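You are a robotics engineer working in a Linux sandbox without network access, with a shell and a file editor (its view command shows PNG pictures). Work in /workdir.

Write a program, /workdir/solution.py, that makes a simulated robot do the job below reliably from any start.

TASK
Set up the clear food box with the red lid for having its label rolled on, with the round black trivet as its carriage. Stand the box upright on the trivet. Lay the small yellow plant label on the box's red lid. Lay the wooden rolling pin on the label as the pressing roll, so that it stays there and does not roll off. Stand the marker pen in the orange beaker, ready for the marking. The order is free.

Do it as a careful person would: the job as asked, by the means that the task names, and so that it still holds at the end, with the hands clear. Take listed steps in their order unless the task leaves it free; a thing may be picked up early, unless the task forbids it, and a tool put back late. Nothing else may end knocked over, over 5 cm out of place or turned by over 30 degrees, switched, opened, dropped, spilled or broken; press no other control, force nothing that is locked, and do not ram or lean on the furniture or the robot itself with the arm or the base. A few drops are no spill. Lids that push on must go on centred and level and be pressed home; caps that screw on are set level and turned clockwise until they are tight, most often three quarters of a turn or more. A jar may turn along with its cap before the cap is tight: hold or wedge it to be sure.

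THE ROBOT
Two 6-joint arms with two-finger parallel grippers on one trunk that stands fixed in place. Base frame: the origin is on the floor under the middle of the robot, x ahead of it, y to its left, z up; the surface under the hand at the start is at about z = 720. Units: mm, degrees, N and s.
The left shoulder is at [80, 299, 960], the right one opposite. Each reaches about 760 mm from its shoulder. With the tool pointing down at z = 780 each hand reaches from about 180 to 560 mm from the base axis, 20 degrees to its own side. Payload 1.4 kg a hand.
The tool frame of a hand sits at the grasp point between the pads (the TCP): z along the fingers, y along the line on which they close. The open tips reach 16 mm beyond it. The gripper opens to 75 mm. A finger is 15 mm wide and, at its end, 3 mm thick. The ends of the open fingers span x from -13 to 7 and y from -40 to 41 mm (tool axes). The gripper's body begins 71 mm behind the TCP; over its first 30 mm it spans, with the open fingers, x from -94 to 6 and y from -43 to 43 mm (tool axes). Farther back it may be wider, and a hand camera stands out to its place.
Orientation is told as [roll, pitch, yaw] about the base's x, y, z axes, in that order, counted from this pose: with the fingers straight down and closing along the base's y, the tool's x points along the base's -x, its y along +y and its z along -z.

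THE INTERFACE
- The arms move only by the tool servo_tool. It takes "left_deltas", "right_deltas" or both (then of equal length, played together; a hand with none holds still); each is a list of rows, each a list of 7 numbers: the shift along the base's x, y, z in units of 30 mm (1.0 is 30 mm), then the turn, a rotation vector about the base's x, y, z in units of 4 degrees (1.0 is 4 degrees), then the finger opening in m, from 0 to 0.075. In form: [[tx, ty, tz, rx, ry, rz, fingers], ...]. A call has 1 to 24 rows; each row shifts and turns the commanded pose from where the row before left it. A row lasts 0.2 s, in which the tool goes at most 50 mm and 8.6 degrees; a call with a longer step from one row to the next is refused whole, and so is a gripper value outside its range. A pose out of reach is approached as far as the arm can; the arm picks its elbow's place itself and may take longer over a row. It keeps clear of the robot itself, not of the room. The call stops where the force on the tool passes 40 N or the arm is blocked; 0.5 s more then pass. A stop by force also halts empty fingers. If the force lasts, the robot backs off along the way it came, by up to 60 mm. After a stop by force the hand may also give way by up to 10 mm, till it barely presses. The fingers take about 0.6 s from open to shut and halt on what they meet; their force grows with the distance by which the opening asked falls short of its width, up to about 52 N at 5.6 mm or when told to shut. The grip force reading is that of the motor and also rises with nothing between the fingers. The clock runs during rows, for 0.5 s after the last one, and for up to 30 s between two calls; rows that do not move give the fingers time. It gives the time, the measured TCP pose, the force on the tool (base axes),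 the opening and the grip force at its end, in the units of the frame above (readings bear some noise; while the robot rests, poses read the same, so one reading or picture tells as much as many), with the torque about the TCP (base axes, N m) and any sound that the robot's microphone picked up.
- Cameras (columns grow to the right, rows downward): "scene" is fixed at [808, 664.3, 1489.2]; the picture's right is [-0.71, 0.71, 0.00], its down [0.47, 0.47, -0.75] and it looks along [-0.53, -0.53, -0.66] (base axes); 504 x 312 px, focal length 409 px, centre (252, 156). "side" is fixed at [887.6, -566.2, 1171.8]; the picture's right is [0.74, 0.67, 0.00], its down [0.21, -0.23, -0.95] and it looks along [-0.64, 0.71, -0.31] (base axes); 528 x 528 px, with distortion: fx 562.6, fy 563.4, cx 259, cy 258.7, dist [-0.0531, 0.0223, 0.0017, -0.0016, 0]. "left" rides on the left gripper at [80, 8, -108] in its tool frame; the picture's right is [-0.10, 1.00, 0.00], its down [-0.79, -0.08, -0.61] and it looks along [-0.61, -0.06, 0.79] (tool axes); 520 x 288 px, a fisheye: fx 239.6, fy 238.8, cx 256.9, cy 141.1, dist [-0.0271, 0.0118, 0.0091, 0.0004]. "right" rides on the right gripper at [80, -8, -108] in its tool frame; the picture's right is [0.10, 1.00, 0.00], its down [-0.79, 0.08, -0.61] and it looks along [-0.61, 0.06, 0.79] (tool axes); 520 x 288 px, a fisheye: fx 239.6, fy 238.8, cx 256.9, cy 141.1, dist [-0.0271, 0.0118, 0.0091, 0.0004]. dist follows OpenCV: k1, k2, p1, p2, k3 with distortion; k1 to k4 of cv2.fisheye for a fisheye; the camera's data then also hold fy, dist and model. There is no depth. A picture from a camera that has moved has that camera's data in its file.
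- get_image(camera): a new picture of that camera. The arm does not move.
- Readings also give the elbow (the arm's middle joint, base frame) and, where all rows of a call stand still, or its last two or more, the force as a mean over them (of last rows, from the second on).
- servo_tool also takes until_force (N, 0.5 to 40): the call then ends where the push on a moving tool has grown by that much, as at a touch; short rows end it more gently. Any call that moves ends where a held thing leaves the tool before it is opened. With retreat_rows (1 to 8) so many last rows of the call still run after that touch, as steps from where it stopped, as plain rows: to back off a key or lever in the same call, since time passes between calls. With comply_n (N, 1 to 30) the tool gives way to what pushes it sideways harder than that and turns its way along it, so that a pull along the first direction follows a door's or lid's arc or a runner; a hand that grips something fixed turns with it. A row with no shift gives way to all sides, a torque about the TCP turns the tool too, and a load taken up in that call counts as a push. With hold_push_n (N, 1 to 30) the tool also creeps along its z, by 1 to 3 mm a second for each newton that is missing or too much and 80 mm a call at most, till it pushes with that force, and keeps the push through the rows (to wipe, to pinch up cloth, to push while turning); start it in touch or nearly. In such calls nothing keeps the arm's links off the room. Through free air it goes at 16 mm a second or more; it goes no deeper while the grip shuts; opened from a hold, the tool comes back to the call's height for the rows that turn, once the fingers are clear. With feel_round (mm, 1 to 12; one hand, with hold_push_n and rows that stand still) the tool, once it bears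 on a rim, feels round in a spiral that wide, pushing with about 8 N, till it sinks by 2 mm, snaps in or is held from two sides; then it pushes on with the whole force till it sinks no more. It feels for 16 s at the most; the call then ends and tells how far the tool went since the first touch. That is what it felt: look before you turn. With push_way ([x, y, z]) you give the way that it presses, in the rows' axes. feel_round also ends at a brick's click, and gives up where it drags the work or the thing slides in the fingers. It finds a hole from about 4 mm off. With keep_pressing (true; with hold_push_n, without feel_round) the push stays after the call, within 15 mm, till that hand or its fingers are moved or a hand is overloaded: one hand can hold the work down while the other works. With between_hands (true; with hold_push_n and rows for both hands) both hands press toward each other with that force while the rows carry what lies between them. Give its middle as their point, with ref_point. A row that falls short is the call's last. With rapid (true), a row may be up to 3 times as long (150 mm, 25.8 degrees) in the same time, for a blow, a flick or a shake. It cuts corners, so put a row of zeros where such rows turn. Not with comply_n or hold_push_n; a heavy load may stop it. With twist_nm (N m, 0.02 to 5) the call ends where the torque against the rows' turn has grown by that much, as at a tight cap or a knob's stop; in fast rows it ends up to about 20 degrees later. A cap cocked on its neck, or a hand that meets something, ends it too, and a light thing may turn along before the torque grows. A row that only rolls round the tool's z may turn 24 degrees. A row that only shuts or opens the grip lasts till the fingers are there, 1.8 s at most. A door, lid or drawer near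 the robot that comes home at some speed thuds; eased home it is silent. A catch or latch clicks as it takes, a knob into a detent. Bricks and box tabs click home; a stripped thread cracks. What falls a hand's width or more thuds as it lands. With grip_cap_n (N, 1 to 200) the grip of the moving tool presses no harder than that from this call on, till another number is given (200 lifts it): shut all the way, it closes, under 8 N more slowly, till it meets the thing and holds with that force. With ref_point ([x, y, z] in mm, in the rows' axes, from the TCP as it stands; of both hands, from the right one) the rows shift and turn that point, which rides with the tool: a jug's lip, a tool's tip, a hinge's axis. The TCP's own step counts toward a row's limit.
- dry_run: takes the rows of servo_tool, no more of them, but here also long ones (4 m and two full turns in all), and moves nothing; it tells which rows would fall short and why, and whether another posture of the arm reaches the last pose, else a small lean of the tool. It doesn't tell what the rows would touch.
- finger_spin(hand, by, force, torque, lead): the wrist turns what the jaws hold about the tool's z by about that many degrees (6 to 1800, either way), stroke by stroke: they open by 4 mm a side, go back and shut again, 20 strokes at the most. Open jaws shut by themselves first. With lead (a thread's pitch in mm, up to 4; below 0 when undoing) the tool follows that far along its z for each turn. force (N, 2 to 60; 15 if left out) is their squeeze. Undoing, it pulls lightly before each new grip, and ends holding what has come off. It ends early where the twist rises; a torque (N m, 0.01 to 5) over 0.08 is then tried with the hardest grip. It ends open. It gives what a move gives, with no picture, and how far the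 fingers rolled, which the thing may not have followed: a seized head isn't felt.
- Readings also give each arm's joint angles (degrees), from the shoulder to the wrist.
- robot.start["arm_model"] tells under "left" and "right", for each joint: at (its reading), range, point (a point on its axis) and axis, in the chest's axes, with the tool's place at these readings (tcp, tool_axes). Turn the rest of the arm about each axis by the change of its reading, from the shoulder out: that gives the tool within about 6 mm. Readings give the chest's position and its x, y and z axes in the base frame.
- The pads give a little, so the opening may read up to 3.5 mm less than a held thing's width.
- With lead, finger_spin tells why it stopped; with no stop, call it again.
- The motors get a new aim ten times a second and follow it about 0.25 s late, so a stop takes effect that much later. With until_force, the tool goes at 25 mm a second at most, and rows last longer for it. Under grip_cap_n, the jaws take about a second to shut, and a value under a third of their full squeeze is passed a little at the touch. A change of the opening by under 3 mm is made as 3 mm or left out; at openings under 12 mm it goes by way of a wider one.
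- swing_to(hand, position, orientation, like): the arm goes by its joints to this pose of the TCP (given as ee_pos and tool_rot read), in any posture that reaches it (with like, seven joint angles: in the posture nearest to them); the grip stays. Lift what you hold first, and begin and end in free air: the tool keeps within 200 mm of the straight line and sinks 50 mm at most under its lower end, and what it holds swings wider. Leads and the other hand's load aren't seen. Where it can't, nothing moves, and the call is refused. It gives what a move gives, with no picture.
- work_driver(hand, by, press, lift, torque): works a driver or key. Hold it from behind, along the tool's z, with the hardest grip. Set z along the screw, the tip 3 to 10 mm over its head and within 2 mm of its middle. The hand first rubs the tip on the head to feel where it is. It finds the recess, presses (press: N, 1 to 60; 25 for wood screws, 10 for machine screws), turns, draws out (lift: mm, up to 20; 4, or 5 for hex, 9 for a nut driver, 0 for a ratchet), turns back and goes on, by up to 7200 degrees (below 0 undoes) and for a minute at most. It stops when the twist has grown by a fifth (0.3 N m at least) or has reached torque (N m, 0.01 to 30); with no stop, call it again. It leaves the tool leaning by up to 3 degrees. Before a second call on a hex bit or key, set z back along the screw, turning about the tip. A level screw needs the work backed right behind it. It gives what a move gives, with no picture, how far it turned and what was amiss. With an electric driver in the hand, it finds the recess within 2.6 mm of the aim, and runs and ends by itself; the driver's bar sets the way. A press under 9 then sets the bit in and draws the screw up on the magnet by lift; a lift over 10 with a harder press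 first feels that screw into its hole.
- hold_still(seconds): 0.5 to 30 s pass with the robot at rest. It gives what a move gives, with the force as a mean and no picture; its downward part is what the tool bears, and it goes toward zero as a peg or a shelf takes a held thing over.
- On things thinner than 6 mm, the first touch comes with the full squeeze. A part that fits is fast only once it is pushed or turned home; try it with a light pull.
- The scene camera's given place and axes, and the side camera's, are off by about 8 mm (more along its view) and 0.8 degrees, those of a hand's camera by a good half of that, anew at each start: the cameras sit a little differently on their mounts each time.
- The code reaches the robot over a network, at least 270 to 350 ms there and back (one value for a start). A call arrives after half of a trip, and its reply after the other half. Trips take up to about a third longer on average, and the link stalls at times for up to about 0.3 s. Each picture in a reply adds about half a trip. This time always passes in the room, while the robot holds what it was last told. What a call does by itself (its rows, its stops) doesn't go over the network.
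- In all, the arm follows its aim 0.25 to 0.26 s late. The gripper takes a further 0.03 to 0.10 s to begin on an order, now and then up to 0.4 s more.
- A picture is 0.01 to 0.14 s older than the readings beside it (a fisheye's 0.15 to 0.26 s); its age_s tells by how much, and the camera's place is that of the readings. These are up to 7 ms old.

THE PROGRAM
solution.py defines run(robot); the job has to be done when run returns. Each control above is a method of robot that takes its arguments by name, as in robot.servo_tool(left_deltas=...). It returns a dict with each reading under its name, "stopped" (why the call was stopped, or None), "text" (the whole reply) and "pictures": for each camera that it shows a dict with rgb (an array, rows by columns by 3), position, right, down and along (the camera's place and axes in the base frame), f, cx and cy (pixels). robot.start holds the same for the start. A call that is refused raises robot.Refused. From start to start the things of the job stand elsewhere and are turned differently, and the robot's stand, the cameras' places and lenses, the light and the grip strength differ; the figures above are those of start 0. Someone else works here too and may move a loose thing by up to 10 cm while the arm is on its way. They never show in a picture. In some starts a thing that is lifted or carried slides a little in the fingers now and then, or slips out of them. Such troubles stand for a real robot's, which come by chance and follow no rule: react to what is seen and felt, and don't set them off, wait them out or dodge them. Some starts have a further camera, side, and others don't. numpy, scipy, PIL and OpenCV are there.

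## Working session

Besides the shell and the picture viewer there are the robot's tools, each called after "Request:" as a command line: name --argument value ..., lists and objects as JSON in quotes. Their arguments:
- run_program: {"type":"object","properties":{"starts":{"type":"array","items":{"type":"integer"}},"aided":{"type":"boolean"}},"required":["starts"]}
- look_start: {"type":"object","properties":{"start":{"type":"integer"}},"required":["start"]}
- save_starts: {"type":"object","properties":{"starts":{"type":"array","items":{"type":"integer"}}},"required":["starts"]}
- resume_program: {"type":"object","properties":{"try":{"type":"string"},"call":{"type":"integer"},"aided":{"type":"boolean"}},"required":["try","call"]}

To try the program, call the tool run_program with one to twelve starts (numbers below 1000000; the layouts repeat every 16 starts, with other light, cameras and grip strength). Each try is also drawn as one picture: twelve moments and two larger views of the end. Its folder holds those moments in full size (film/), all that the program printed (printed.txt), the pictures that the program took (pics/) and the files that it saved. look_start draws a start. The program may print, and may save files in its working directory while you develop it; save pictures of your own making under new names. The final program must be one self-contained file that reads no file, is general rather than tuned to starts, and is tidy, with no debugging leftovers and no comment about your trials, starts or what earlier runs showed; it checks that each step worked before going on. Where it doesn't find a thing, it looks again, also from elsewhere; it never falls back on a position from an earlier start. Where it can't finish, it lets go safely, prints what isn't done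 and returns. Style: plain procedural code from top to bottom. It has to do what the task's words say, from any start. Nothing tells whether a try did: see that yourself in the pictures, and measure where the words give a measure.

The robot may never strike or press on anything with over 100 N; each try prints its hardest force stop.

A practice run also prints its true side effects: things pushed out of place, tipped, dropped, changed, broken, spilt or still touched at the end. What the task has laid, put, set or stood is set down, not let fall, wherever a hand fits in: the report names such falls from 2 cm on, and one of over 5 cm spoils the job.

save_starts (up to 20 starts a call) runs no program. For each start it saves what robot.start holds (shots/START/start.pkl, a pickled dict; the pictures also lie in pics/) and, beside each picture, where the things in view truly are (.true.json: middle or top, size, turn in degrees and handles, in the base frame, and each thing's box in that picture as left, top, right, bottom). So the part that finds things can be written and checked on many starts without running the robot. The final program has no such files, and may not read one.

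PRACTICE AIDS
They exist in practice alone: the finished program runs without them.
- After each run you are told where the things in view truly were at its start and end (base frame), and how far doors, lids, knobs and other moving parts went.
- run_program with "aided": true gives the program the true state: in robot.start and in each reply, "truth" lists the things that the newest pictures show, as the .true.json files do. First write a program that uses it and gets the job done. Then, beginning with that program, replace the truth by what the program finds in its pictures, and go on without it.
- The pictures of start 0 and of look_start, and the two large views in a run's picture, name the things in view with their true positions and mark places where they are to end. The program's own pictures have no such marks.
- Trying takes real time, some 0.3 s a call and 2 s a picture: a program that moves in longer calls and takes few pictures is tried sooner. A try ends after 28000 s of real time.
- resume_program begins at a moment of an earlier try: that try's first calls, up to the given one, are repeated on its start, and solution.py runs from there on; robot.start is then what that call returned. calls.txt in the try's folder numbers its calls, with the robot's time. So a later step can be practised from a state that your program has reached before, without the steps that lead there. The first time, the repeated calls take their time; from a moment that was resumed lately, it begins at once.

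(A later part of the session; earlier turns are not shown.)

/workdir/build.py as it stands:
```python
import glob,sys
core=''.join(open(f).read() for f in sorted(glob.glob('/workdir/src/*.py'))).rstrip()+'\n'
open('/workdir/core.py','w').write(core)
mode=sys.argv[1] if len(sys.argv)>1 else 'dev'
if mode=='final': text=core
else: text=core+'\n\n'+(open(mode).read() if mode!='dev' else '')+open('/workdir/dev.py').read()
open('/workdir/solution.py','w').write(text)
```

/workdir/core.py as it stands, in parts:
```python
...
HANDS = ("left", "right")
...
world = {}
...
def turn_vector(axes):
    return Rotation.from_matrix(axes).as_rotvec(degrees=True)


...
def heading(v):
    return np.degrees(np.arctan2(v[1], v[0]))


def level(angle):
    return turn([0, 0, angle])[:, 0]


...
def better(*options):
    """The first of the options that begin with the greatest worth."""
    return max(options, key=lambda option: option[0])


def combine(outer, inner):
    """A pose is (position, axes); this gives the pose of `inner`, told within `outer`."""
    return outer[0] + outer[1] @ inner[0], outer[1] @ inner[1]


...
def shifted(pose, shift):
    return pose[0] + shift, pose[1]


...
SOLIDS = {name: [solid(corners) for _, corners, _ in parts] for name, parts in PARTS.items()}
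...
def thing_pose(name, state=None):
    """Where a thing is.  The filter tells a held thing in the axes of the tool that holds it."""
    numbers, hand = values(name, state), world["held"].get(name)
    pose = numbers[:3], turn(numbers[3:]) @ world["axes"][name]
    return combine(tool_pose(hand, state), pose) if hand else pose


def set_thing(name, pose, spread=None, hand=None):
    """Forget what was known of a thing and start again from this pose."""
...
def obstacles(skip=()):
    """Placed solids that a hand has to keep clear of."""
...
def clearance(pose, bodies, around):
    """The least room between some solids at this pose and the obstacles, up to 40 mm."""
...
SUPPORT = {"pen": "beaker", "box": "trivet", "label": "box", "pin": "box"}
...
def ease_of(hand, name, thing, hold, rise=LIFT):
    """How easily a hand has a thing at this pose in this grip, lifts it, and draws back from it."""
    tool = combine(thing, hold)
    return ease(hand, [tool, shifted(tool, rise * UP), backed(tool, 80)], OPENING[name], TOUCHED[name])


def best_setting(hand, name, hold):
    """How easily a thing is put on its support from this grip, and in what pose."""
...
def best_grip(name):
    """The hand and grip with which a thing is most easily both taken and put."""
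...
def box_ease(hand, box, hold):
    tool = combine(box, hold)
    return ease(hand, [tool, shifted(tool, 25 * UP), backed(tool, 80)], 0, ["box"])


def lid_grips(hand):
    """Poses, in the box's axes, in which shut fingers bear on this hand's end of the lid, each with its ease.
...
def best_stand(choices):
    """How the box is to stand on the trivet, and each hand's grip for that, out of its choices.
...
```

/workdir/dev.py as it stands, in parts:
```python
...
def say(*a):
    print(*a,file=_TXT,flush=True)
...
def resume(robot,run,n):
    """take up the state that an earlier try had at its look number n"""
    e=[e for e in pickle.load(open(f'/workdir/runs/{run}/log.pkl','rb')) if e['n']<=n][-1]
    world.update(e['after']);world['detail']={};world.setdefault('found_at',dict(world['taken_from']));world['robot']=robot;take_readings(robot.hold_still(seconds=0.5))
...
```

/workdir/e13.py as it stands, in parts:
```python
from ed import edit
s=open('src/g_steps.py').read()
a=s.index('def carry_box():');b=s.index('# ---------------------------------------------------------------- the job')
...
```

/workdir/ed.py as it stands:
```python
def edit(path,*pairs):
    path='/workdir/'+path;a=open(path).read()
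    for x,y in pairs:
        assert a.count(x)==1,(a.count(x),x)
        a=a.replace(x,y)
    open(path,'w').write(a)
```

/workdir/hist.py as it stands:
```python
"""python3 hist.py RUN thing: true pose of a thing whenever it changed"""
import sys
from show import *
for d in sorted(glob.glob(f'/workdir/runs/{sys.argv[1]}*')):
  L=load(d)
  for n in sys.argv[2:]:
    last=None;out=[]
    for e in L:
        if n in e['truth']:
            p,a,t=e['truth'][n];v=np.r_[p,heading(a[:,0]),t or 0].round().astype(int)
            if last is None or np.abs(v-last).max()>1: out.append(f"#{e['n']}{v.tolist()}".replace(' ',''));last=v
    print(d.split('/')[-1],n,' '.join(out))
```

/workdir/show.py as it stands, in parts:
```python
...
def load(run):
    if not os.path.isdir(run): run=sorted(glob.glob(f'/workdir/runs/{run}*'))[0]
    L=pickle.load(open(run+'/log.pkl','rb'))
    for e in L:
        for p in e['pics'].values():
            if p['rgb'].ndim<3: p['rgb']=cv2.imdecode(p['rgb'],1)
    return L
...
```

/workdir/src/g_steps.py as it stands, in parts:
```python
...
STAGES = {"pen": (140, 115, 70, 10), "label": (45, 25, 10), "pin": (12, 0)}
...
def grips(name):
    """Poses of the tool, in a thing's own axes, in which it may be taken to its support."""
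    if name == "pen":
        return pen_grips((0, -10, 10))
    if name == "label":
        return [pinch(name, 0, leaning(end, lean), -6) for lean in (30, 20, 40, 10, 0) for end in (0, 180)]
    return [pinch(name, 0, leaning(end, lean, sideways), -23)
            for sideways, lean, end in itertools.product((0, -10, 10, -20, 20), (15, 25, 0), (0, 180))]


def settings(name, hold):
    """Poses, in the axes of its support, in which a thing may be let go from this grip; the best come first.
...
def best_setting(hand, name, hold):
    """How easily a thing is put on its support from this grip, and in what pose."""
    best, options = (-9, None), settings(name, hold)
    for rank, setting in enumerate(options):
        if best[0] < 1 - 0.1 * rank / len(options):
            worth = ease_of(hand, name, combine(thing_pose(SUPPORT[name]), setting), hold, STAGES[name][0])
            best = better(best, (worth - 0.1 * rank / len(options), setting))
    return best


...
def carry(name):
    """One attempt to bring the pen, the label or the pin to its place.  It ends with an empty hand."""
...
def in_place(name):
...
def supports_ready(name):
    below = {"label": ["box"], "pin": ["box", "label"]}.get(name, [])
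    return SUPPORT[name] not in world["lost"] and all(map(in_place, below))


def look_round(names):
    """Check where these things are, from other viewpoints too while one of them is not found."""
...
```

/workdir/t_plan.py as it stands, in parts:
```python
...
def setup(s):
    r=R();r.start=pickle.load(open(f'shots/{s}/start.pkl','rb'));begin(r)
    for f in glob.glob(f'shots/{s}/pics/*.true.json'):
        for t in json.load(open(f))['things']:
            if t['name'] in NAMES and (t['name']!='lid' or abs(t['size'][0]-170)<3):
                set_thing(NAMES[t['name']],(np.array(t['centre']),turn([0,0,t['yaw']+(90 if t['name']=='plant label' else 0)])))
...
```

View /workdir/runs/037_start74/film.png

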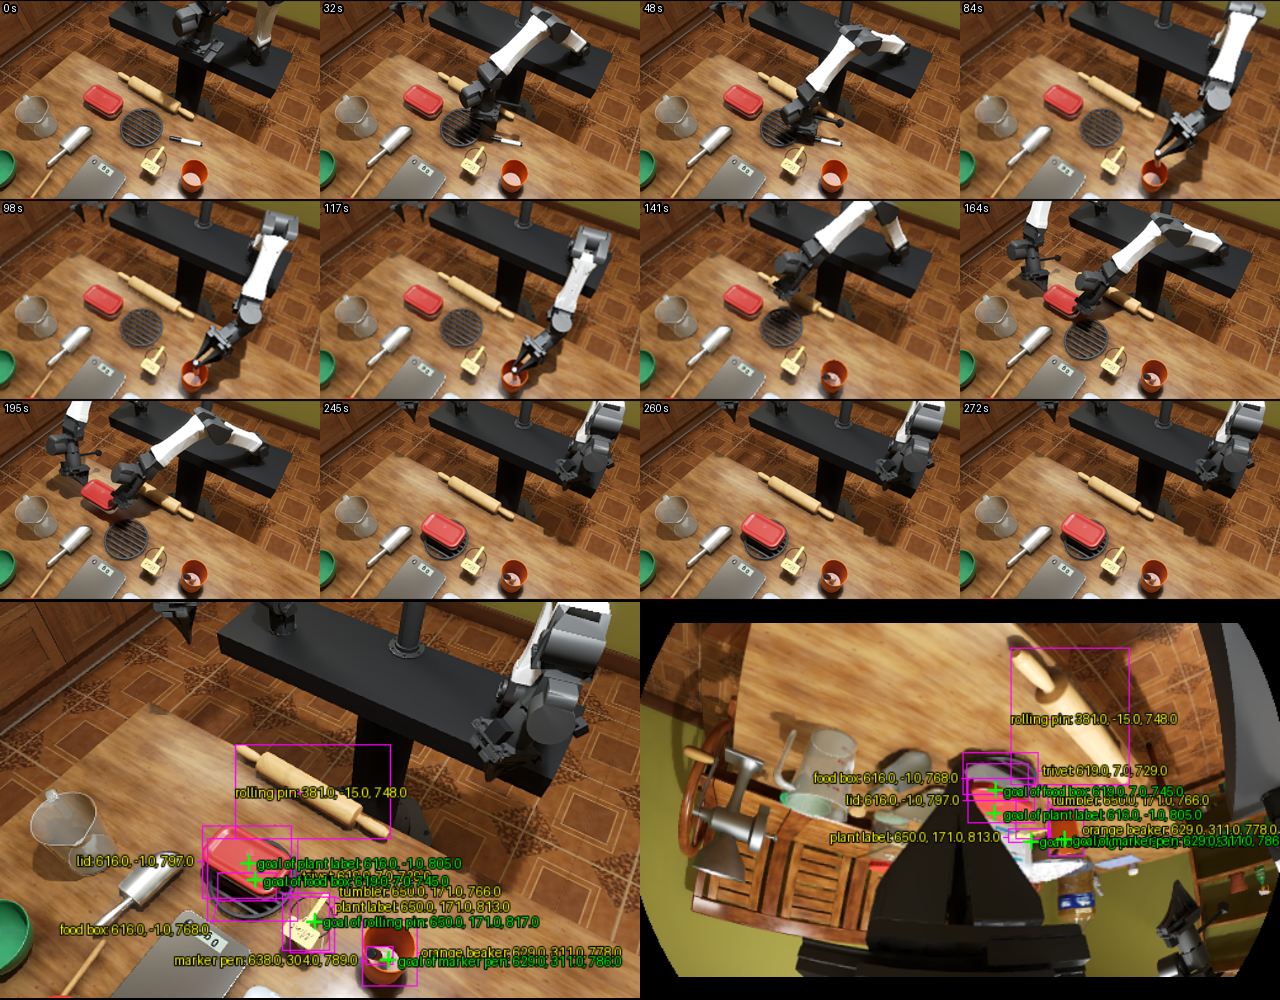

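```bash
cd /workdir && cat t_mc2.py; echo; cat t_plan2.py; for d in runs/0{21,24,25,29,34,35,37}*; do grep -H "CHANGED" $d/dev.txt | grep -v "None ->" | python3 -c "
import sys,re
for l in sys.stdin:
    m=re.findall(r'\[([^\]]*)\]',l)
    try:
        a,b=[list(map(float,x.split())) for x in m[:2]]
        if sum((p-q)**2 for p,q in zip(a,b))>400: print(l.strip()[:150])
    except Exception: pass
"; done
```

```text
import os
os.environ['OMP_NUM_THREADS']='1';os.environ['OPENBLAS_NUM_THREADS']='1'
from t_plan import *
rng=np.random.default_rng(int(sys.argv[2]));name=sys.argv[1]
def moved(s,name):
    while True:
        setup(s);p,a=thing_pose(name);q=(p+rng.uniform(50,100)*level(rng.uniform(0,360)),turn([0,0,rng.uniform(-30,30)*(name in('pen','box','pin'))])@a)
        bx=thing_pose('box')[0][0]
        far=carried(q,np.vstack([s_[0] for s_ in SOLIDS[name]]))
        if name=='box' and far[:,0].max()>bx+112 or name=='trivet' and far[:,0].max()>bx+190 or far[:,0].min()<bx-195: continue
        if clearance(q,SOLIDS[name],obstacles([name,'table']))>8: set_thing(name,q);return q
def plan():
    world['taken_from']['box']=thing_pose('box');ch={h:lid_grips(h) for h in HANDS};t=time.time()
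    st,hold=best_stand(ch)
    if not st: return -1,'NONE'
    b=shifted(st,thing_pose('trivet')[0])
    w=min(min(box_ease(h,p,hold[h]) for p in (b,thing_pose('box'))) for h in HANDS)
    k=''.join(str([c[1] is hold[h] for c in ch[h]].index(True)) for h in HANDS)
    return w,f"{w:.2f}/{k}/r{np.linalg.norm(st[0][:2]):.0f}/a{turn_vector(st[1]@thing_pose('box')[1].T)[2]:.0f}"
out=[]
for s in range(16):
    setup(s);line=f'{s:2d} {plan()[1]} |'
    for k in range(int(sys.argv[3])):
        q=moved(s,name);w,txt=plan()
        out.append(w);line+=' '+txt+(f'({q[0][0]:.0f},{q[0][1]:.0f})' if w<0.3 else '')
    print(line,flush=True)
out=np.array(out);print(name,'share <0:',(out<0).mean(),'<0.3:',(out<0.3).mean(),'<0.55:',(out<.55).mean())

import os
os.environ['OMP_NUM_THREADS']='1';os.environ['OPENBLAS_NUM_THREADS']='1'
from t_plan import *
def desc(A): 
    z=A[:,2];return 'tilt %2.0f->%4.0f cam %4.0f'%(np.degrees(np.arccos(-z[2])),heading(z),heading(A[:,0]))
for s in map(int,sys.argv[1:]):
    setup(s);line=f'{s:2d} '
    for name in ('pen','label','pin'):
        if name=='label': set_thing('box',(thing_pose('trivet')[0]+68.5*UP,thing_pose('box')[1]))
        t=time.time();h,hold=best_grip(name)
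        if h is None: line+=f'| {name} NONE ';continue
        w=ease_of(h,name,thing_pose(name),hold,50)
        w2,st=best_setting(h,name,hold)
        world['taken_from'][name]=thing_pose(name)
        if name=='pen' and w2<FAIR:
            world['read'][h]=combine(thing_pose(name),hold);set_thing(name,thing_pose(name),None,h);rest=better_rest(h)
            line+=f'(regrasp {w:.2f} {w2:.2f} {rest and (rest[0],round(heading(rest[1][:,0])))})'
            set_thing(name,rest or world['taken_from'][name]);h,hold=best_grip(name);w=ease_of(h,name,thing_pose(name),hold,50);w2,st=best_setting(h,name,hold)
        g=combine(thing_pose(SUPPORT[name]),st)
        line+=f'| {name} {h[0]} {w:.2f} {w2:.2f} '+(f'{desc(combine(thing_pose(name),hold)[1])} / {desc(combine(g,hold)[1])}' if name=='pen' else '')+f' {time.time()-t:.0f}s '
        set_thing(name,g)
    print(line,flush=True)
runs/021_start13/dev.txt:     check pen 1s CHANGED [533.5 249.2 777.2] -> [541.5 253.9 737. ] [14,2,9]
runs/024_start23/dev.txt:     check pen 3s CHANGED [468.6 184.3 729.1] -> [516.  163.1 729. ] [-5,3,1]
runs/024_start23/dev.txt:     check box 3s CHANGED [544.8 -48.5 796.4] -> [ 530.4 -271.   779.6] [-3,7,1]
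runs/029_start59/dev.txt:     check pen 4s CHANGED [419.4  92.3 729.3] -> [447.   49.6 728.8] [11,4,0]
runs/029_start63/dev.txt:     check pen 0s CHANGED [523.  207.2 729.3] -> [563.4 178.5 729.4] [0,0,1]
runs/029_start67/dev.txt:     check pin 1s CHANGED [ 280.2 -138.7  805.3] -> [ 280.7 -140.9  750.9] [-4,0,3]
runs/034_start61/dev.txt:     check trivet 0s CHANGED [559.5  -9.1 727.9] -> [616.7  10.9 728.4] [9,-5,-1]
runs/034_start62/dev.txt:     check pen 5s CHANGED [308.9 234.5 729.1] -> [321.6 175.1 728.8] [-3,1,-1]
runs/034_start65/dev.txt:     check pen 3s CHANGED [366.6 195.  729.4] -> [360.7 127.5 728.9] [6,-2,0]
runs/035_start56/dev.txt:     check pen 3s CHANGED [463.7 305.7 729.1] -> [465.4 209.7 729. ] [8,2,0]
runs/035_start69/dev.txt:     check pen 3s CHANGED [456.6 126.5 729.1] -> [513.5  78.9 729. ] [-1,0,0]
runs/037_start74/dev.txt:     check trivet 1s CHANGED [548.3  30.7 727.6] -> [626.5   9.3 728.7] [7,2,0]
runs/037_start81/dev.txt:     check pen 3s CHANGED [367.7 195.9 729.1] -> [417.4 266.  729.2] [7,1,0]
```

```bash
cd /workdir && cat t_plan.py && cat > t_mc3.py <<'E'
import os
os.environ['OMP_NUM_THREADS']='1';os.environ['OPENBLAS_NUM_THREADS']='1'
from t_plan import *
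rng=np.random.default_rng(int(sys.argv[1]))
def fresh(s):
    setup(s);del world['axes']['pen'];world['taken_from']['box']=thing_pose('box')
def moved(s):
    name='trivet'
    while True:
        fresh(s);p,a=thing_pose(name);q=(p+rng.uniform(50,100)*level(rng.uniform(0,360)),a)
        bx=thing_pose('box')[0][0]
        if q[0][0]+90>bx+190: continue
        if clearance(q,SOLIDS[name],obstacles([name,'table']))>4: return q
def chain_ease(s,q):
    fresh(s);hold=best_stand({h:lid_grips(h) for h in HANDS})[1];set_thing('trivet',q)
    st=best_stand({h:[(1,hold[h])] for h in HANDS})[0];again=''
    if not st: st,hold=best_stand({h:lid_grips(h) for h in HANDS});again='*'
    if not st: return [-1,-1,-1],'box NONE'
    b=shifted(st,q[0]);w=[min(box_ease(h,b,hold[h]) for h in HANDS)]
    txt=f"box{again} {w[0]:.2f} r{np.linalg.norm(st[0][:2]):.0f} a{turn_vector(st[1]@thing_pose('box')[1].T)[2]:.0f}"
    set_thing('box',b)
    for name in('label','pin'):
        h,hold=best_grip(name)
        if not h:
            w.append(-1);txt+=f' | {name} NONE'
            if name=='label': world['found_at']['label']=thing_pose('label');set_thing('label',combine(b,(np.array([38*np.sign(-b[1][1,0]),0,10.]),np.eye(3))))
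            continue
        w1=ease_of(h,name,thing_pose(name),hold);w2,se=best_setting(h,name,hold);w.append(min(w1,w2))
        g=combine(thing_pose(SUPPORT[name]),se);txt+=f' | {name} {h[0]} {w1:.2f} {w2:.2f} {heading(g[1][:,0]):.0f}'
        world['found_at'][name]=thing_pose(name);set_thing(name,g)
    return w,txt
W=[]
for s in range(16):
    for k in range(int(sys.argv[2])):
        q=moved(s);t=time.time();w,txt=chain_ease(s,q);W.append(w)
        if min(w)<0.45: print(s,q[0][:2].round(),txt,f'{time.time()-t:.0f}s',flush=True)
W=np.array(W);print('n',len(W),'<0',(W<0).mean(0),(W.min(1)<0).mean(),'<0.3',(W<.3).mean(0),(W.min(1)<.3).mean())
E
python3 build.py dev; time python3 t_mc3.py 1 5
```

```text
import pickle,sys,time,json,glob,numpy as np,itertools
import core as C
from core import *
np.set_printoptions(precision=1,suppress=True,linewidth=200)
NAMES={'lid':'box','trivet':'trivet','orange beaker':'beaker','plant label':'label','marker pen':'pen','rolling pin':'pin'}
class R: pass
def setup(s):
    r=R();r.start=pickle.load(open(f'shots/{s}/start.pkl','rb'));begin(r)
    for f in glob.glob(f'shots/{s}/pics/*.true.json'):
        for t in json.load(open(f))['things']:
            if t['name'] in NAMES and (t['name']!='lid' or abs(t['size'][0]-170)<3):
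                set_thing(NAMES[t['name']],(np.array(t['centre']),turn([0,0,t['yaw']+(90 if t['name']=='plant label' else 0)])))
if __name__=='__main__':
  for s in range(16):
    setup(s);box=thing_pose('box');goal=(thing_pose('trivet')[0]+68.5*UP,box[1]);around=obstacles(['box'])
    print(s,box[0],thing_pose('pen')[0],round(heading(thing_pose('pen')[1][:,0])),thing_pose('beaker')[0])
    for hand,out in (('left',1),('right',-1)):
        end=np.sign(box[1][1,0])*out;line=''
        for t,l,w in ((90,15,24),(90,30,24),(60,40,18),(45,45,10),(30,50,0),(45,55,0),(0,50,0)):
            axes=leaning((180 if end>0 else 0)+out*t,l,-out*w);h=(np.array([end*88.5,0,-7])-axes@[-9,0,10],axes)
            poses=[backed(combine(p,h),b) for p,b in ((box,0),(box,100),(shifted(box,40*UP),0),(shifted(goal,22*UP),0),(goal,0),(goal,70))]
            e=ease(hand,poses,0,around);q=inverse(hand,poses[2])
            line+=' %5.2f/%2.0f/%2.0f'%(e,q[2] if q is not None else 0,min(hand_room(p,0,around) for p in poses))
        print('   ',hand[0],line)
1 [580. -75.] box 1.00 r0 a15 | label NONE | pin r 1.00 0.91 -75 1s
2 [584. -49.] box 1.00 r0 a15 | label l 1.00 0.17 -55 | pin r 1.00 0.92 -75 1s
5 [571. -51.] box 0.48 r10 a30 | label l 1.00 0.42 -50 | pin r 1.00 0.92 -60 1s
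5 [576. -95.] box 1.00 r0 a15 | label NONE | pin r 1.00 0.93 105 1s
5 [ 578. -110.] box 1.00 r0 a15 | label NONE | pin r 1.00 0.93 105 1s
7 [627. -87.] box 0.47 r10 a15 | label NONE | pin r 1.00 0.92 -75 1s
7 [595. -48.] box 0.85 r0 a15 | label NONE | pin r 1.00 0.92 -75 1s
10 [610.  -2.] box 0.66 r0 a0 | label l 1.00 0.35 -70 | pin r 1.00 0.92 -90 1s
10 [621.  39.] box 0.42 r20 a15 | label l 1.00 0.82 -55 | pin r 1.00 0.92 -75 1s
10 [616. -11.] box 0.66 r0 a0 | label l 1.00 0.00 -70 | pin r 1.00 0.92 -90 1s
10 [630.  40.] box NONE 1s
11 [ 556. -113.] box 0.60 r0 a30 | label NONE | pin r 1.00 0.93 120 1s
11 [563. -80.] box 0.47 r0 a30 | label NONE | pin r 1.00 0.92 -60 1s
11 [ 559. -122.] box 0.63 r0 a15 | label NONE | pin r 1.00 0.93 105 1s
11 [ 562. -122.] box 0.51 r0 a15 | label NONE | pin r 1.00 0.93 105 1s
15 [617.   3.] box 0.50 r10 a15 | label l 1.00 0.44 -55 | pin r 1.00 0.92 -75 1s
n 80 <0 [0.  0.1 0. ] 0.125 <0.3 [0.  0.1 0. ] 0.15
real	1m21.737s
user	1m21.172s
sys	0m0.356s
```

```bash
cd /workdir && ls; for d in runs/01[0-9]_* runs/020*; do echo $d $(ls $d | tr '\n' ' '); done | cut -c1-120; cat x_roll.py
```

```text
__pycache__
an1.py
an2.py
brief.py
build.py
collect.py
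core.py
dev.py
e1.py
e10.py
e11.py
e12.py
e13.py
e2.py
e3.py
e4.py
e5.py
e6.py
e7.py
e8.py
e9.py
ed.py
fill.pkl
fing.npy
fing.py
hist.py
kin.py
learn.py
lib.py
models.py
mont.py
perview.pkl
perview.py
pics
plotc.py
prof.pkl
reach.py
replay3.py
runs
shape.py
shots
show.py
solution.py
src
src_bak_021
src_old
start0
stiff.py
summ.py
t_boxroll.py
t_fill.py
t_fill2.py
t_fill3.py
t_fill4.py
t_fing.py
t_firm.py
t_lag.py
t_lag2.py
t_lay.py
t_mc.py
t_mc2.py
t_mc3.py
t_pen.py
t_pg.py
t_plan.py
t_plan2.py
t_scene.py
t_slide.py
t_span.py
t_sty.py
t_why.py
v
vib.py
vis.py
x_box.py
x_fric.py
x_lab.py
x_pop.py
x_push.py
x_rel.py
x_roll.py
x_vib.py
runs/010_start11 calls.txt dev.txt film film.png log.pkl printed.txt solution.py
runs/010_start2 calls.txt dev.txt film film.png log.pkl printed.txt solution.py
runs/011_start11 calls.txt dev.txt film film.png log.pkl mov.pkl printed.txt solution.py
runs/011_start2 calls.txt dev.txt film film.png log.pkl mov.pkl printed.txt solution.py
runs/012_start11 calls.txt dev.txt film film.png log.pkl mov.pkl printed.txt solution.py
runs/012_start2 calls.txt dev.txt film film.png log.pkl mov.pkl printed.txt solution.py
runs/012_start5 calls.txt dev.txt film film.png log.pkl mov.pkl printed.txt solution.py
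runs/013_start11 calls.txt dev.txt film film.png log.pkl mov.pkl printed.txt solution.py
runs/013_start2 calls.txt dev.txt film film.png log.pkl mov.pkl printed.txt solution.py
runs/014_start11 calls.txt dev.txt film film.png log.pkl mov.pkl printed.txt solution.py
runs/014_start2 calls.txt dev.txt film film.png log.pkl mov.pkl printed.txt solution.py
runs/015_start11 calls.txt dev.txt film film.png log.pkl mov.pkl printed.txt solution.py
runs/015_start2 calls.txt dev.txt film film.png log.pkl mov.pkl printed.txt solution.py
runs/016_start0 calls.txt dev.txt film film.png log.pkl mov.pkl printed.txt solution.py
runs/016_start4 calls.txt dev.txt film film.png log.pkl mov.pkl printed.txt solution.py
runs/017_start0 calls.txt dev.txt film film.png log.pkl mov.pkl printed.txt solution.py
runs/017_start4 calls.txt dev.txt film film.png log.pkl mov.pkl printed.txt solution.py
runs/017_start8 calls.txt dev.txt film film.png log.pkl mov.pkl printed.txt solution.py
runs/017_start9 calls.txt dev.txt film film.png log.pkl mov.pkl printed.txt solution.py
runs/018_start11 calls.txt dev.txt film film.png log.pkl mov.pkl printed.txt solution.py
runs/018_start12 calls.txt dev.txt film film.png log.pkl mov.pkl printed.txt solution.py
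runs/018_start13 calls.txt dev.txt film film.png log.pkl mov.pkl printed.txt solution.py
runs/018_start2 calls.txt dev.txt film film.png log.pkl mov.pkl printed.txt solution.py
runs/018_start5 calls.txt dev.txt film film.png log.pkl mov.pkl printed.txt solution.py
runs/018_start9 calls.txt dev.txt film film.png log.pkl mov.pkl printed.txt solution.py
runs/019_start0 calls.txt dev.txt film film.png log.pkl mov.pkl printed.txt solution.py
runs/020_start9 calls.txt film film.png printed.txt solution.py
def truth_box():
    R=world['robot'];t=R.r.get_image(camera='scene')['truth'];T=truths(t);return T['box']
TIPS=block((-7,5),(-3,3),(16,))
def leading(axes,inward):
    w=np.exp(TIPS@axes.T@inward);return w@TIPS/w.sum()
def run(robot):
    begin(robot);look_round(["trivet", "box", "beaker", "pin", "label", "pen"]);world["gap"]=dict.fromkeys(HANDS,0)
    first=True;origin=thing_pose('box');z0=truth_box()[0][2]
    k={-119:0,-150:1,-147:2,-138:3}[int(truth_box()[0][1])]
    A=[(90,15,24),(90,30,24),(60,30,24)];B=[(75,25,30),(60,20,35),(50,35,24)]
    S=[(s,z) for s in (A,B)[k%2] for z in ((-4,-9,-14),(-14,-9,-4))[k//2]]
    for (towards,lean,sideways),z in S:
        hold={}
        for hand,out in (('left',1),('right',-1)):
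            end = 0 if out*thing_pose("box")[1][1, 0] > 0 else 180
            axes=leaning(end + 180 + out * towards, lean, -out * sideways)
            hold[hand]=(84 * level(end) + z * UP - axes @ leading(axes,-level(end)), axes)
        def outward(hand): return thing_pose("box")[1][:, 0] * np.sign(hold[hand][0][0])
        def beside(out, back): return {hand: backed(shifted(combine(thing_pose("box"), hold[hand]), out * outward(hand)), back) for hand in HANDS}
        if min(box_ease(h,thing_pose('box'),hold[h]) for h in HANDS)<0.2: say('  == skip',towards,lean,sideways);continue
        if first: [travel(hand, beside(10, 100)[hand]) for hand in HANDS];look();first=False
        if not glide(beside(14,25),7): say('  == no',towards,lean,sideways);continue
        look();glide(beside(9,2),7);look();settle(beside(7,0));glide(beside(0,0),4);exert(squeeze(thing_pose("box"), hold));loosen("box", [3, 3, 0, 0, 0, 2]);look()
        h={hand: combine(invert(thing_pose("box")), tool_pose(hand)) for hand in HANDS};home=thing_pose('box')
        line=f'  == {towards} {lean} {sideways} z{z} '+' '.join(str(carried(h[a],leading(h[a][1],-np.sign(h[a][0][0])*level(0))).round().astype(int)) for a in HANDS)
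        box=shifted(home,16*UP);glide({hand: combine(box, h[hand]) for hand in HANDS},4,squeeze(box,h))
        if truth_box()[0][2]-z0>9:
            box=shifted(origin,16*UP);glide({hand: combine(box, h[hand]) for hand in HANDS},4,squeeze(box,h));home=origin
        for force in (4,3,2.3,1.7,1.2):
            exert({hand: 0.4 * UP - force * np.sign(h[hand][0][0]) * box[1][:, 0] for hand in HANDS});b=truth_box()
            line+=f" | {force}: z{b[0][2]-z0:.0f} t{b[2]}"
            if b[0][2]-z0<4: break
        say(line)
        box=shifted(home,-2*UP);glide({hand: combine(box, h[hand]) for hand in HANDS},4,squeeze(box,h))
        exert(dict.fromkeys(HANDS, np.zeros(3)));set_thing('box',home,[5,5,.5,.2,.2,4])
        glide({hand: shifted(tool_pose(hand), 12 * outward(hand)) for hand in HANDS}, 5);check(look(),'box');_LOG.clear()
```

```bash
cd /workdir && python3 hist.py 01[6-9] label pin 2>&1 | cut -c1-330; python3 hist.py 020 label pin box| cut -c1-330; python3 - <<'E'
import json,glob
for t in json.load(open(glob.glob('shots/0/pics/*scene.true.json')[0]))['things']:
    if t['name'] in('lid','plant label','food box','trivet','rolling pin'): print(t)
E
```

```text
Traceback (most recent call last):
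  File "/workdir/hist.py", line 5, in <module>
    L=load(d)
  File "/workdir/show.py", line 12, in load
    for p in e['pics'].values():
             ~^^^^^^^^
KeyError: 'pics'
{'name': 'food box', 'centre': [440.0, -119.0, 750.0], 'size': [162.0, 90.0, 61.0], 'yaw': -90.0, 'tilt': 0, 'foot_top_z': [720.0, 781.0], 'box': [117, 170, 165, 196]}
{'name': 'trivet', 'centre': [450.0, 61.0, 729.0], 'size': [180.0, 180.0, 18.0], 'yaw': -90.0, 'tilt': 0, 'foot_top_z': [720.0, 738.0], 'box': [141, 186, 215, 243]}
{'name': 'plant label', 'centre': [550.0, 221.0, 813.0], 'size': [62.0, 105.0, 2.0], 'yaw': -90.0, 'tilt': 0, 'foot_top_z': [812.0, 814.0], 'box': [154, 239, 205, 280]}
{'name': 'lid', 'centre': [440.0, -119.0, 779.0], 'size': [170.0, 98.0, 17.0], 'yaw': -90.0, 'tilt': 0, 'foot_top_z': [771.0, 788.0], 'box': [109, 142, 168, 188]}
{'name': 'rolling pin', 'centre': [282.0, 130.0, 748.0], 'size': [420.0, 55.0, 55.0], 'yaw': 93.0, 'tilt': 0, 'foot_top_z': [720.0, 775.0], 'handles': [[289.0, -40.0, 748.0], [275.0, 300.0, 748.0]], 'box': [190, 151, 315, 235]}Traceback (most recent call last):
  File "/workdir/hist.py", line 5, in <module>
    L=load(d)
  File "/workdir/show.py", line 10, in load
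    L=pickle.load(open(run+'/log.pkl','rb'))
                  ~~~~^^^^^^^^^^^^^^^^^^^^^
FileNotFoundError: [Errno 2] No such file or directory: '/workdir/runs/020_start9/log.pkl'
```

```bash
cd /workdir && cat x_lab.py x_rel.py x_pop.py | cut -c1-220; for d in runs/016_start0 runs/017_start4 runs/018_start9 runs/019_start0; do echo == $d; grep -A16 "^def settings" $d/solution.py | cut -c1-160; grep ">> release\|  ==" $d/dev.txt | cut -c1-200; done
```

```text
def run(robot):
    resume(robot,'025_start47',187)
    hand='left';allg=grips('label');global_grips=grips
    for k,(lean,ang) in enumerate(((30,20),(30,40),(10,0),(0,30),(20,20),(40,20))):
        if 'label' in world['held']:
            pose=(np.array([480,240,730.]),turn([0,0,ang]))
            pose=shifted(pose,(TABLE+3-tip_height(combine(pose,invert(grip_of('label'))),16))*UP)
            say(put(hand,'label',pose))
        draw_back(hand,'label');lose('label')
        look_round(['label'])
        if 'label' in world['lost']: break
        say('  >> label',lean,thing_pose('label')[0],_T.get('label',[0])[0])
        hold=max([pinch('label',0,leaning(end,lean),-6) for end in (0,180)],key=lambda h:ease_of(hand,'label',thing_pose('label'),h,50))
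        take(hand,'label',hold);say('  >> after',thing_pose('label')[0],_T.get('label',[0,0,0])[0],_T.get('label',[0,0,0])[2])
    if 'label' in world['held']:
        put(hand,'label',best_setting(hand,'label',invert(grip_of('label')))[1],'box');draw_back(hand,'label');look_round(['label']);say(in_place('label'))
def peek(hand,tag):
    R=world['robot'];T=truths(R.r.get_image(camera='scene')['truth']);R.n+=1
    if 'pin' in T and 'box' in T: say(f"  >> {tag} rel {T['box'][1].T@(T['pin'][0]-T['box'][0])} tilt {T['pin'][2]} tool {world['read'][hand][0]} F {np.array(world['reply'][hand+'_ft_force'])}")
def run(robot):
    resume(robot,'021_start4',295)
    look_round(["trivet", "box", "beaker", "pin", "label"])
    world['lost'].discard('label');set_thing('label',combine(thing_pose('box'),(np.array([38*np.sign(lying_on('pin','box')[0][0]),0,9.]),turn([0,0,0 if lying_on('pin','box')[0][0]>0 else 180])))) if 'label' not in world[
    hand='right'
    for k in range(6):
        peek(hand,'before')
        opts=grips('pin')
        opts=opts[k%5*6:k%5*6+6]+opts[-12:]
        good=[h for h in opts if ease_of(hand,'pin',thing_pose('pin'),h,50)>0.5]
        if not take(hand,'pin',good[0]): say('take failed');draw_back(hand,'pin');continue
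        w,st=best_setting(hand,'pin',invert(grip_of('pin')))
        put(hand,'pin',st,'box');say('  >> tool',to_angles(tool_pose(hand)[1]@FINGERS_DOWN))
        peek(hand,'down')
        for gap in (59.5,74):
            grip(hand,gap);peek(hand,f'gap {gap}')
        glide({hand: backed(tool_pose(hand), 60)}, 8);peek(hand,'back')
        world['robot'].hold_still(seconds=20);peek(hand,'later')
        check(look(hand),'pin')
def run(robot):
    begin(robot)
    look_round(["trivet", "box", "beaker", "pin", "label", "pen"])
    hand='right';world['gap'][hand]=0
    for along,z,forces in ((0,5,(3,6,9,12,0)),(-78,9,(2,4,6,8,10,12,0)),(0,5,(2,4,6,9,0)),(-55,5,(3,6,9,12,0)),(0,5,(2,4,6,9,0))):
        def goal(h): return {hand:(carried(thing_pose('box'),np.array([along,0,z+16+h])),leaning(60,10))}
        say('--- along',along)
        travel(hand,goal(40)[hand]);confirm('box',hand);glide(goal(8),6);confirm('box',hand);settle(goal(3));glide(goal(0),2)
        for f in forces:
            say('force',f);exert({hand:-f*UP})
        glide(goal(40))
== runs/016_start0
def settings(name):
    """Poses, in the axes of its support, in which a thing may be let go."""
    if name == "pen":
        slants = [(turn([0, 0, towards]) @ turn([0, end * (90 - tilt), 0]), towards)
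                  for tilt, towards, end in itertools.product((10, 20), range(0, 360, 20), (1, -1))]
        return [(np.array([0, 0, 67.5 * abs(axes[2, 0]) - 45]) - 6 * level(towards), axes) for axes, towards in slants]
    if name == "label":
        return [(70 * level(end) - 34 * level(end + askew) + (10.5 + abs(roll) / 4) * UP, from_angles(roll, 0, end + askew))
                for roll, askew, end in itertools.product((0, -10, 10), (0, -10, 10, -20, 20), (0, 180))]
    label = combine(invert(thing_pose("box")), thing_pose("label"))[0]
    return [(label * [0.7, 0.7, 0] + 37 * UP, turn([0, 0, end]) @ turn([roll, 0, 0]))
            for roll, end in itertools.product((0, -10, 10, -20, 20), (0, 180))]


def best_setting(hand, name, within):
    """The easiest way to let go a thing that has this pose in the tool, and how easy it is."""
    rated = []
== runs/017_start4
def settings(name):
    """Poses, in the axes of its support, in which a thing may be let go."""
    if name == "pen":
        slants = [(turn([0, 0, towards]) @ turn([0, end * (90 - tilt), 0]), towards)
                  for tilt, towards, end in itertools.product((10, 20), range(0, 360, 20), (1, -1))]
        return [(np.array([0, 0, 67.5 * abs(axes[2, 0]) - 45]) - 6 * level(towards), axes) for axes, towards in slants]
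    if name == "label":
        return [(70 * level(end) - 34 * level(end + askew) + (10.5 + abs(roll) / 4) * UP, from_angles(roll, 0, end + askew))
                for roll, askew, end in itertools.product((0, -10, 10), (0, -10, 10, -20, 20), (0, 180))]
    label = combine(invert(thing_pose("box")), thing_pose("label"))[0]
    return [(label * [0.7, 0.7, 0] + 37 * UP, turn([0, 0, end]) @ turn([roll, 0, 0]))
            for roll, end in itertools.product((0, -10, 10, -20, 20), (0, 180))]


def best_setting(hand, name, within):
    """The easiest way to let go a thing that has this pose in the tool, and how easy it is."""
    rated = []
== runs/018_start9
def settings(name):
    """Poses, in the axes of its support, in which a thing may be let go; the best come first.

    The label's head has to lie on the rim at one end of the lid: the pin, which lies along the lid
    from rim to rim, then bears on it and has no slope to roll down.
    """
    if name == "pen":
        slants = [(turn([0, 0, towards]) @ turn([0, end * (90 - tilt), 0]), towards)
                  for tilt, towards, end in itertools.product((10, 20), range(0, 360, 20), (1, -1))]
        return [((67.5 * abs(axes[2, 0]) - 41) * UP - 4 * level(towards), axes) for axes, towards in slants]
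    if name == "label":
        return [(72 * level(end) - 34 * level(end + askew) + (11 + abs(roll) / 4) * UP,
                 from_angles(roll, 0, end + askew))
                for askew, roll, end in itertools.product((0, -10, 10, -20, 20), (0, -10, 10), (0, 180))]
    label = lying_on("label", "box")[0]
    return [(label * [0.7, 0.7, 0] + 42 * UP, from_angles(roll, 0, end))
            for roll, end in itertools.product((0, -10, 10, -20, 20), (0, 180))]
== runs/019_start0
def settings(name):
    """Poses, in the axes of its support, in which a thing may be let go; the best come first.

    The label's head has to lie on the rim at one end of the lid: the pin, which lies along the lid
    from rim to rim, then bears on it and has no slope to roll down.
    """
    if name == "pen":
        slants = [(turn([0, 0, towards]) @ turn([0, end * (90 - tilt), 0]), towards)
                  for tilt, towards, end in itertools.product((10, 20), range(0, 360, 20), (1, -1))]
        return [((67.5 * abs(axes[2, 0]) - 41) * UP - 4 * level(towards), axes) for axes, towards in slants]
    if name == "label":
        return [(72 * level(end) - 34 * level(end + askew) + (11 + abs(roll) / 4) * UP,
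                 from_angles(roll, 0, end + askew))
                for askew, roll, end in itertools.product((0, -10, 10, -20, 20), (0, -10, 10), (0, 180))]
    label = lying_on("label", "box")[0]
    return [(label * [0.7, 0.7, 0] + 42 * UP, from_angles(roll, 0, end))
            for roll, end in itertools.product((0, -10, 10, -20, 20), (0, 180))]
```

```bash
cd /workdir && grep -l "x_pop\|along'" runs/*/solution.py; grep -h -B1 "heard\|--- along" runs/019_start0/dev.txt | cut -c1-170 | head -40; head -c 1500 t_lay.py; echo; head -c 1200 t_span.py; for d in runs/01[0-8]*; do grep -H -B1 heard $d/dev.txt | cut -c1-190; done | head -40
```

```text
runs/019_start0/solution.py
     check pen 3s CHANGED None -> [432.3 301.1 729.3] [7,-4,0]
--- along 0
--
#32 t=62 glide  8 r [ 438.5 -116.   838.3] F[-0.2  0.4 -1.3] gap 0.0 g35  
--- along -78
--
#58 t=104 glide  8 r [ 439.5 -194.7  839.6] F[ 0.6  0.7 -1.5] gap 0.0 g35  
--- along 0
--
#82 t=140 glide  7 r [ 440.5 -114.8  839.3] F[-2.6 -0.5 -2.2] gap 0.0 g35  
--- along -55
--
#106 t=176 glide  8 r [ 438.9 -172.1  837.5] F[ 0.4  1.1 -2.2] gap 0.0 g36  
--- along 0
from t_plan import *
for s in range(16):
    setup(s);print(s,' '.join(f"{n} {thing_pose(n)[0][:2].round().astype(int).tolist()}/{heading(thing_pose(n)[1][:,0]):.0f}" for n in PARTS))

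from show import *
for d in sorted(sum((glob.glob(f'/workdir/runs/{a}*') for a in sys.argv[1:]),[])):
    L=load(d);out=[]
    for e in L:
        if e['before']['force']['left'].any() and e['before']['force']['right'].any():
            for w in('before','after'):
                restore(e,w);out.append(distance(*map(tool_pose,HANDS)))
    print(d.split('/')[-1],np.round(np.array(out)-out[1]).astype(int))
runs/017_start0/dev.txt-#186 t=319 exert<let_go<put  8 l [455.1  44.4 831.3] F[-2.5  0.2  5. ] gap 55.6 g52  
runs/017_start0/dev.txt:      text: ['heard: pop']
runs/017_start0/dev.txt-#187 t=321 grip<let_go<put  6 l [453.9  45.6 825.3] F[-1.   0.4  2.8] gap 59.5 g0  
runs/017_start0/dev.txt:      text: ['heard: snap']
runs/018_start13/dev.txt-#307 t=451 exert<put<g<carry  8 r [538.2 -42.3 841.9] F[-2.9 -4.1  1.6] gap 55.0 g55  
runs/018_start13/dev.txt:      text: ['heard: pop']
--
runs/018_start13/dev.txt-#308 t=453 grip<draw_back<carry<g  6 r [537.1 -40.9 841. ] F[-4.1 -3.   1.4] gap 58.9 g0  
runs/018_start13/dev.txt:      text: ['heard: snap']
runs/018_start9/dev.txt-#358 t=504 exert<put<g<carry  8 l [456.6  12.6 841.2] F[ 5.6 -5.1  3.2] gap 55.0 g54  
runs/018_start9/dev.txt:      text: ['heard: pop']
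--
runs/018_start9/dev.txt-#359 t=506 grip<draw_back<carry<g  6 l [456.2  13.2 840.7] F[ 0.7 -1.   1.3] gap 59.0 g0  
runs/018_start9/dev.txt:      text: ['heard: snap']
```

```bash
cd /workdir && python3 - <<'E'
from ed import edit
edit('src/g_steps.py',
('''for lean in (30, 20, 40, 10, 0) for end in (0, 180)]''','''for lean in (30, 20, 40, 10, 0, 50, 60) for end in (0, 180)]'''),
('''                 for askew, roll, end in itertools.product((0, -10, 10, -20, 20), (0, -10, 10), (0, 180))]''',
'''                 for askew, roll, end in itertools.product(sorted(range(-50, 51, 10), key=abs), (0, -10, 10), (0, 180))]'''))
E
python3 build.py dev; time python3 t_mc3.py 1 5; grep -h ">> label\|>> after\|>> take" runs/02[678]*/dev.txt | cut -c1-150
```

```text
10 [621.  39.] box 0.42 r20 a15 | label l 1.00 0.95 -45 | pin r 1.00 0.92 -75 2s
10 [630.  40.] box NONE 1s
n 80 <0 [0. 0. 0.] 0.0125 <0.3 [0. 0. 0.] 0.0125
  >> label 30 [480.6 240.4 721. ] [475. 241. 721.]
  >> take ['left', 'label'] 7s False
  >> after [480.4 240.3 721. ] [475. 241. 721.] 0
  >> label 30 [483.5 235.5 721.1] [478. 236. 721.]
  >> take ['left', 'label'] 7s False
  >> after [483.3 235.4 721.1] [478. 236. 721.] 0
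  >> label 10 [483.3 235.4 721.1] [250. 244. 971.]
  >> take ['left', 'label'] 16s False
  >> after [483.3 235.4 721.1] [ 45. 679.   1.] 0
  >> label 0 [483.3 235.4 721.1] 0
  >> take ['left', 'label'] 16s False
  >> after [483.3 235.4 721.1] [ 45. 679.   1.] 0
  >> label 20 [483.3 235.4 721.1] 0
  >> take ['left', 'label'] 17s False
  >> after [483.3 235.4 721.1] [ 45. 679.   1.] 0
  >> label 40 [483.3 235.4 721.1] 0
  >> take ['left', 'label'] 19s False
  >> after [483.3 235.4 721.1] [ 45. 679.   1.] 0
  >> label 30 [479.7 241.9 721.1] [474. 242. 721.]
  >> take ['left', 'label'] 11s True
  >> after [478.7 241.  763.3] [473. 241. 763.] 1
  >> label 30 [480.3 241.1 721.2] [474. 242. 721.]
  >> take ['left', 'label'] 10s True
  >> after [478.7 241.2 763.4] [473. 241. 763.] 1
  >> label 10 [476.9 239.6 721.1] [471. 241. 721.]
  >> take ['left', 'label'] 26s True
  >> after [474.8 241.5 761.6] [469. 241. 762.] 1
  >> label 0 [481.6 238.  721.2] [475. 239. 721.]
  >> take ['left', 'label'] 8s True
  >> after [485.8 238.8 762. ] [481. 240. 762.] 1
  >> label 20 [480.4 237.1 721. ] [474. 238. 721.]
  >> take ['left', 'label'] 11s True
  >> after [479.6 236.8 764.4] [474. 237. 765.] 0
  >> label 40 [480.2 239.2 721.1] [474. 240. 721.]
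  >> take ['left', 'label'] 7s False
  >> after [480.1 239.2 721.1] [474. 240. 721.] 0
real	1m41.412s
user	1m41.145s
sys	0m0.232s
```

```bash
cd /workdir && python3 - <<'E'
from ed import edit
edit('src/g_steps.py',
('''for lean in (30, 20, 40, 10, 0, 50, 60) for end in (0, 180)]''','''for lean in (30, 20, 40, 10, 0) for end in (0, 180)]'''),
('''    best, options = (-9, None), settings(name, hold)
    for rank, setting in enumerate(options):
        if best[0] < 1 - 0.1 * rank / len(options):
            worth = ease_of(hand, name, combine(thing_pose(SUPPORT[name]), setting), hold, STAGES[name][0])
            best = better(best, (worth - 0.1 * rank / len(options), setting))
    return best
''','''    best, options = (-9, None), settings(name, hold)
    for setting, drawback in zip(options, np.linspace(0, 0.5 if name == "label" else 0.1, len(options))):
        if best[0] < 1 - drawback:
            worth = ease_of(hand, name, combine(thing_pose(SUPPORT[name]), setting), hold, STAGES[name][0])
            best = better(best, (worth - drawback, setting))
    return best
'''))
edit('t_mc3.py',('''{heading(g[1][:,0]):.0f}\'''','''{heading(g[1][:,0])-heading(b[1][:,0]):.0f} lean {np.degrees(np.arccos(-hold[1][2,2])):.0f}\''''),('if min(w)<0.45:','if min(w)<0.7:'),
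('''    for k in range(int(sys.argv[2])):''','''    fresh(s);print(s,'unmoved',chain_ease(s,thing_pose('trivet'))[1])
    for k in range(int(sys.argv[2])):'''))
E
python3 build.py dev; time python3 t_mc3.py 1 5
```

```text
0 unmoved box 1.00 r0 a0 | label l 1.00 1.00 0 lean 30 | pin l 1.00 0.92 180 lean 0
0 [526.  74.] box 0.66 r0 a30 | label l 1.00 0.97 0 lean 30 | pin r 0.94 0.92 180 lean 18 1s
1 unmoved box 1.00 r0 a15 | label l 1.00 0.81 10 lean 40 | pin r 1.00 0.92 180 lean 0
1 [589. -12.] box* 0.49 r20 a15 | label l 1.00 0.52 20 lean 40 | pin r 1.00 0.92 180 lean 10 3s
1 [580. -75.] box 1.00 r0 a15 | label NONE | pin r 1.00 0.92 180 lean 10 1s
2 unmoved box 1.00 r0 a0 | label l 1.00 0.97 0 lean 40 | pin r 1.00 0.91 0 lean 0
2 [579. -13.] box 0.56 r10 a15 | label l 1.00 0.74 20 lean 40 | pin r 1.00 0.91 0 lean 10 1s
2 [584. -49.] box 1.00 r0 a15 | label l 1.00 0.05 20 lean 40 | pin r 1.00 0.91 0 lean 10 2s
3 unmoved box 1.00 r0 a0 | label l 1.00 0.97 0 lean 30 | pin r 1.00 0.96 0 lean 0
4 unmoved box 1.00 r0 a0 | label l 1.00 0.97 0 lean 40 | pin r 1.00 0.91 0 lean 0
4 [584.  -2.] box 0.63 r20 a15 | label l 1.00 0.68 20 lean 40 | pin r 1.00 0.91 0 lean 10 2s
5 unmoved box 1.00 r0 a0 | label l 1.00 0.88 10 lean 40 | pin r 1.00 0.96 0 lean 0
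5 [571. -51.] box 0.48 r10 a30 | label l 1.00 0.39 0 lean 40 | pin r 1.00 0.91 0 lean 0 2s
5 [576. -95.] box 1.00 r0 a15 | label NONE | pin r 1.00 0.92 180 lean 0 1s
5 [ 578. -110.] box 1.00 r0 a15 | label NONE | pin r 1.00 0.92 180 lean 0 1s
6 unmoved box 1.00 r0 a0 | label l 1.00 1.00 0 lean 30 | pin l 1.00 0.91 0 lean 0
7 unmoved box 1.00 r0 a0 | label l 0.83 0.72 20 lean 40 | pin r 1.00 0.96 0 lean 10
7 [627. -87.] box 0.47 r10 a15 | label NONE | pin r 1.00 0.91 0 lean 10 1s
7 [595. -48.] box 0.85 r0 a15 | label NONE | pin r 1.00 0.91 0 lean 10 1s
8 unmoved box 1.00 r0 a0 | label l 1.00 0.97 0 lean 30 | pin r 1.00 0.91 0 lean 10
8 [584. -18.] box 0.95 r0 a15 | label l 1.00 0.46 20 lean 40 | pin r 1.00 0.91 0 lean 10 2s
8 [586.   4.] box 0.85 r10 a15 | label l 1.00 0.68 20 lean 40 | pin r 1.00 0.91 0 lean 10 2s
9 unmoved box 1.00 r0 a0 | label l 1.00 1.00 0 lean 30 | pin l 1.00 0.92 180 lean 0
10 unmoved box 1.00 r0 a0 | label l 1.00 0.97 0 lean 40 | pin r 1.00 0.96 0 lean 25
10 [610.  -2.] box 0.66 r0 a0 | label l 1.00 0.35 30 lean 40 | pin r 1.00 0.94 0 lean 25 2s
10 [621.  39.] box 0.42 r20 a15 | label l 1.00 0.70 20 lean 40 | pin r 1.00 0.91 0 lean 25 2s
10 [593.  51.] box 0.52 r0 a15 | label l 1.00 0.83 10 lean 40 | pin r 1.00 0.91 0 lean 25 1s
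10 [616. -11.] box 0.66 r0 a0 | label l 1.00 0.16 40 lean 40 | pin r 1.00 0.96 0 lean 25 2s
10 [630.  40.] box NONE 1s
11 unmoved box 1.00 r0 a0 | label l 1.00 0.83 10 lean 40 | pin r 1.00 0.96 0 lean 0
11 [ 556. -113.] box 0.60 r0 a30 | label NONE | pin r 1.00 0.92 180 lean 0 1s
11 [563. -80.] box 0.47 r0 a30 | label NONE | pin r 1.00 0.91 0 lean 0 1s
11 [ 559. -122.] box 0.63 r0 a15 | label NONE | pin r 1.00 0.92 180 lean 0 1s
11 [ 562. -122.] box 0.51 r0 a15 | label NONE | pin r 1.00 0.92 180 lean 0 1s
11 [533. -77.] box 0.77 r0 a15 | label l 1.00 0.58 10 lean 40 | pin r 1.00 0.92 180 lean 0 2s
12 unmoved box 1.00 r0 a0 | label l 1.00 1.00 0 lean 30 | pin l 1.00 0.91 0 lean 0
13 unmoved box 1.00 r0 a0 | label l 0.97 0.88 10 lean 40 | pin r 1.00 0.99 180 lean 25
13 [621.   3.] box 0.62 r20 a15 | label l 0.97 0.41 20 lean 40 | pin r 1.00 0.97 180 lean 25 2s
14 unmoved box 1.00 r0 a0 | label l 1.00 1.00 0 lean 30 | pin r 1.00 0.96 0 lean 10
14 [539.  42.] box 0.62 r0 a30 | label l 1.00 0.92 0 lean 30 | pin r 1.00 0.91 0 lean 10 1s
14 [530.  29.] box 0.63 r0 a15 | label l 1.00 0.95 0 lean 30 | pin r 1.00 0.91 0 lean 10 1s
15 unmoved box 1.00 r0 a0 | label l 1.00 0.88 10 lean 40 | pin r 1.00 1.00 0 lean 25
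15 [617.   3.] box 0.50 r10 a15 | label l 1.00 0.31 20 lean 40 | pin r 1.00 0.91 0 lean 25 2s
15 [623.   4.] box 0.57 r20 a15 | label l 1.00 0.39 20 lean 40 | pin r 1.00 0.94 0 lean 25 2s
15 [609.  -4.] box 0.59 r10 a15 | label l 1.00 0.40 20 lean 40 | pin r 1.00 0.96 0 lean 25 1s
15 [599.  27.] box 0.55 r0 a15 | label l 1.00 0.64 20 lean 40 | pin r 1.00 0.91 0 lean 25 1s
n 80 <0 [0.  0.1 0. ] 0.125 <0.3 [0.  0.1 0. ] 0.15
real	1m46.429s
user	1m46.059s
sys	0m0.304s
```

```bash
cd /workdir && python3 - <<'E'
from ed import edit
edit('src/g_steps.py',
('''for lean in (30, 20, 40, 10, 0) for end in (0, 180)]''','''for lean in (30, 20, 40, 10, 0, 50, 60) for end in (0, 180)]'''))
E
cat > x_lean.py <<'E'
def run(robot):
    resume(robot,'037_start74',158)
    for name in ('label','pin'):
        for k in range(3):
            look_round(["trivet", "box", "beaker", "pin", "label"])
            if in_place(name) or not supports_ready(name): break
            h,hold=best_grip(name);say('  >> lean',h,h and np.degrees(np.arccos(-hold[1][2,2])).round())
            carry(name)
    print([in_place(n) for n in ('box','label','pin')])
E
python3 build.py x_lean.py; sed -n 150,162p runs/037_start74/calls.txt | cut -c1-150
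```

```text
150 226.2 s servo_tool
151 232.0 s servo_tool
152 237.8 s servo_tool
153 238.2 s get_image
154 238.7 s get_image
155 239.4 s get_image
156 240.0 s get_image
157 240.7 s get_image
158 241.3 s get_image
159 243.2 s get_image
160 243.9 s get_image
161 244.7 s get_image
162 245.3 s get_image
```

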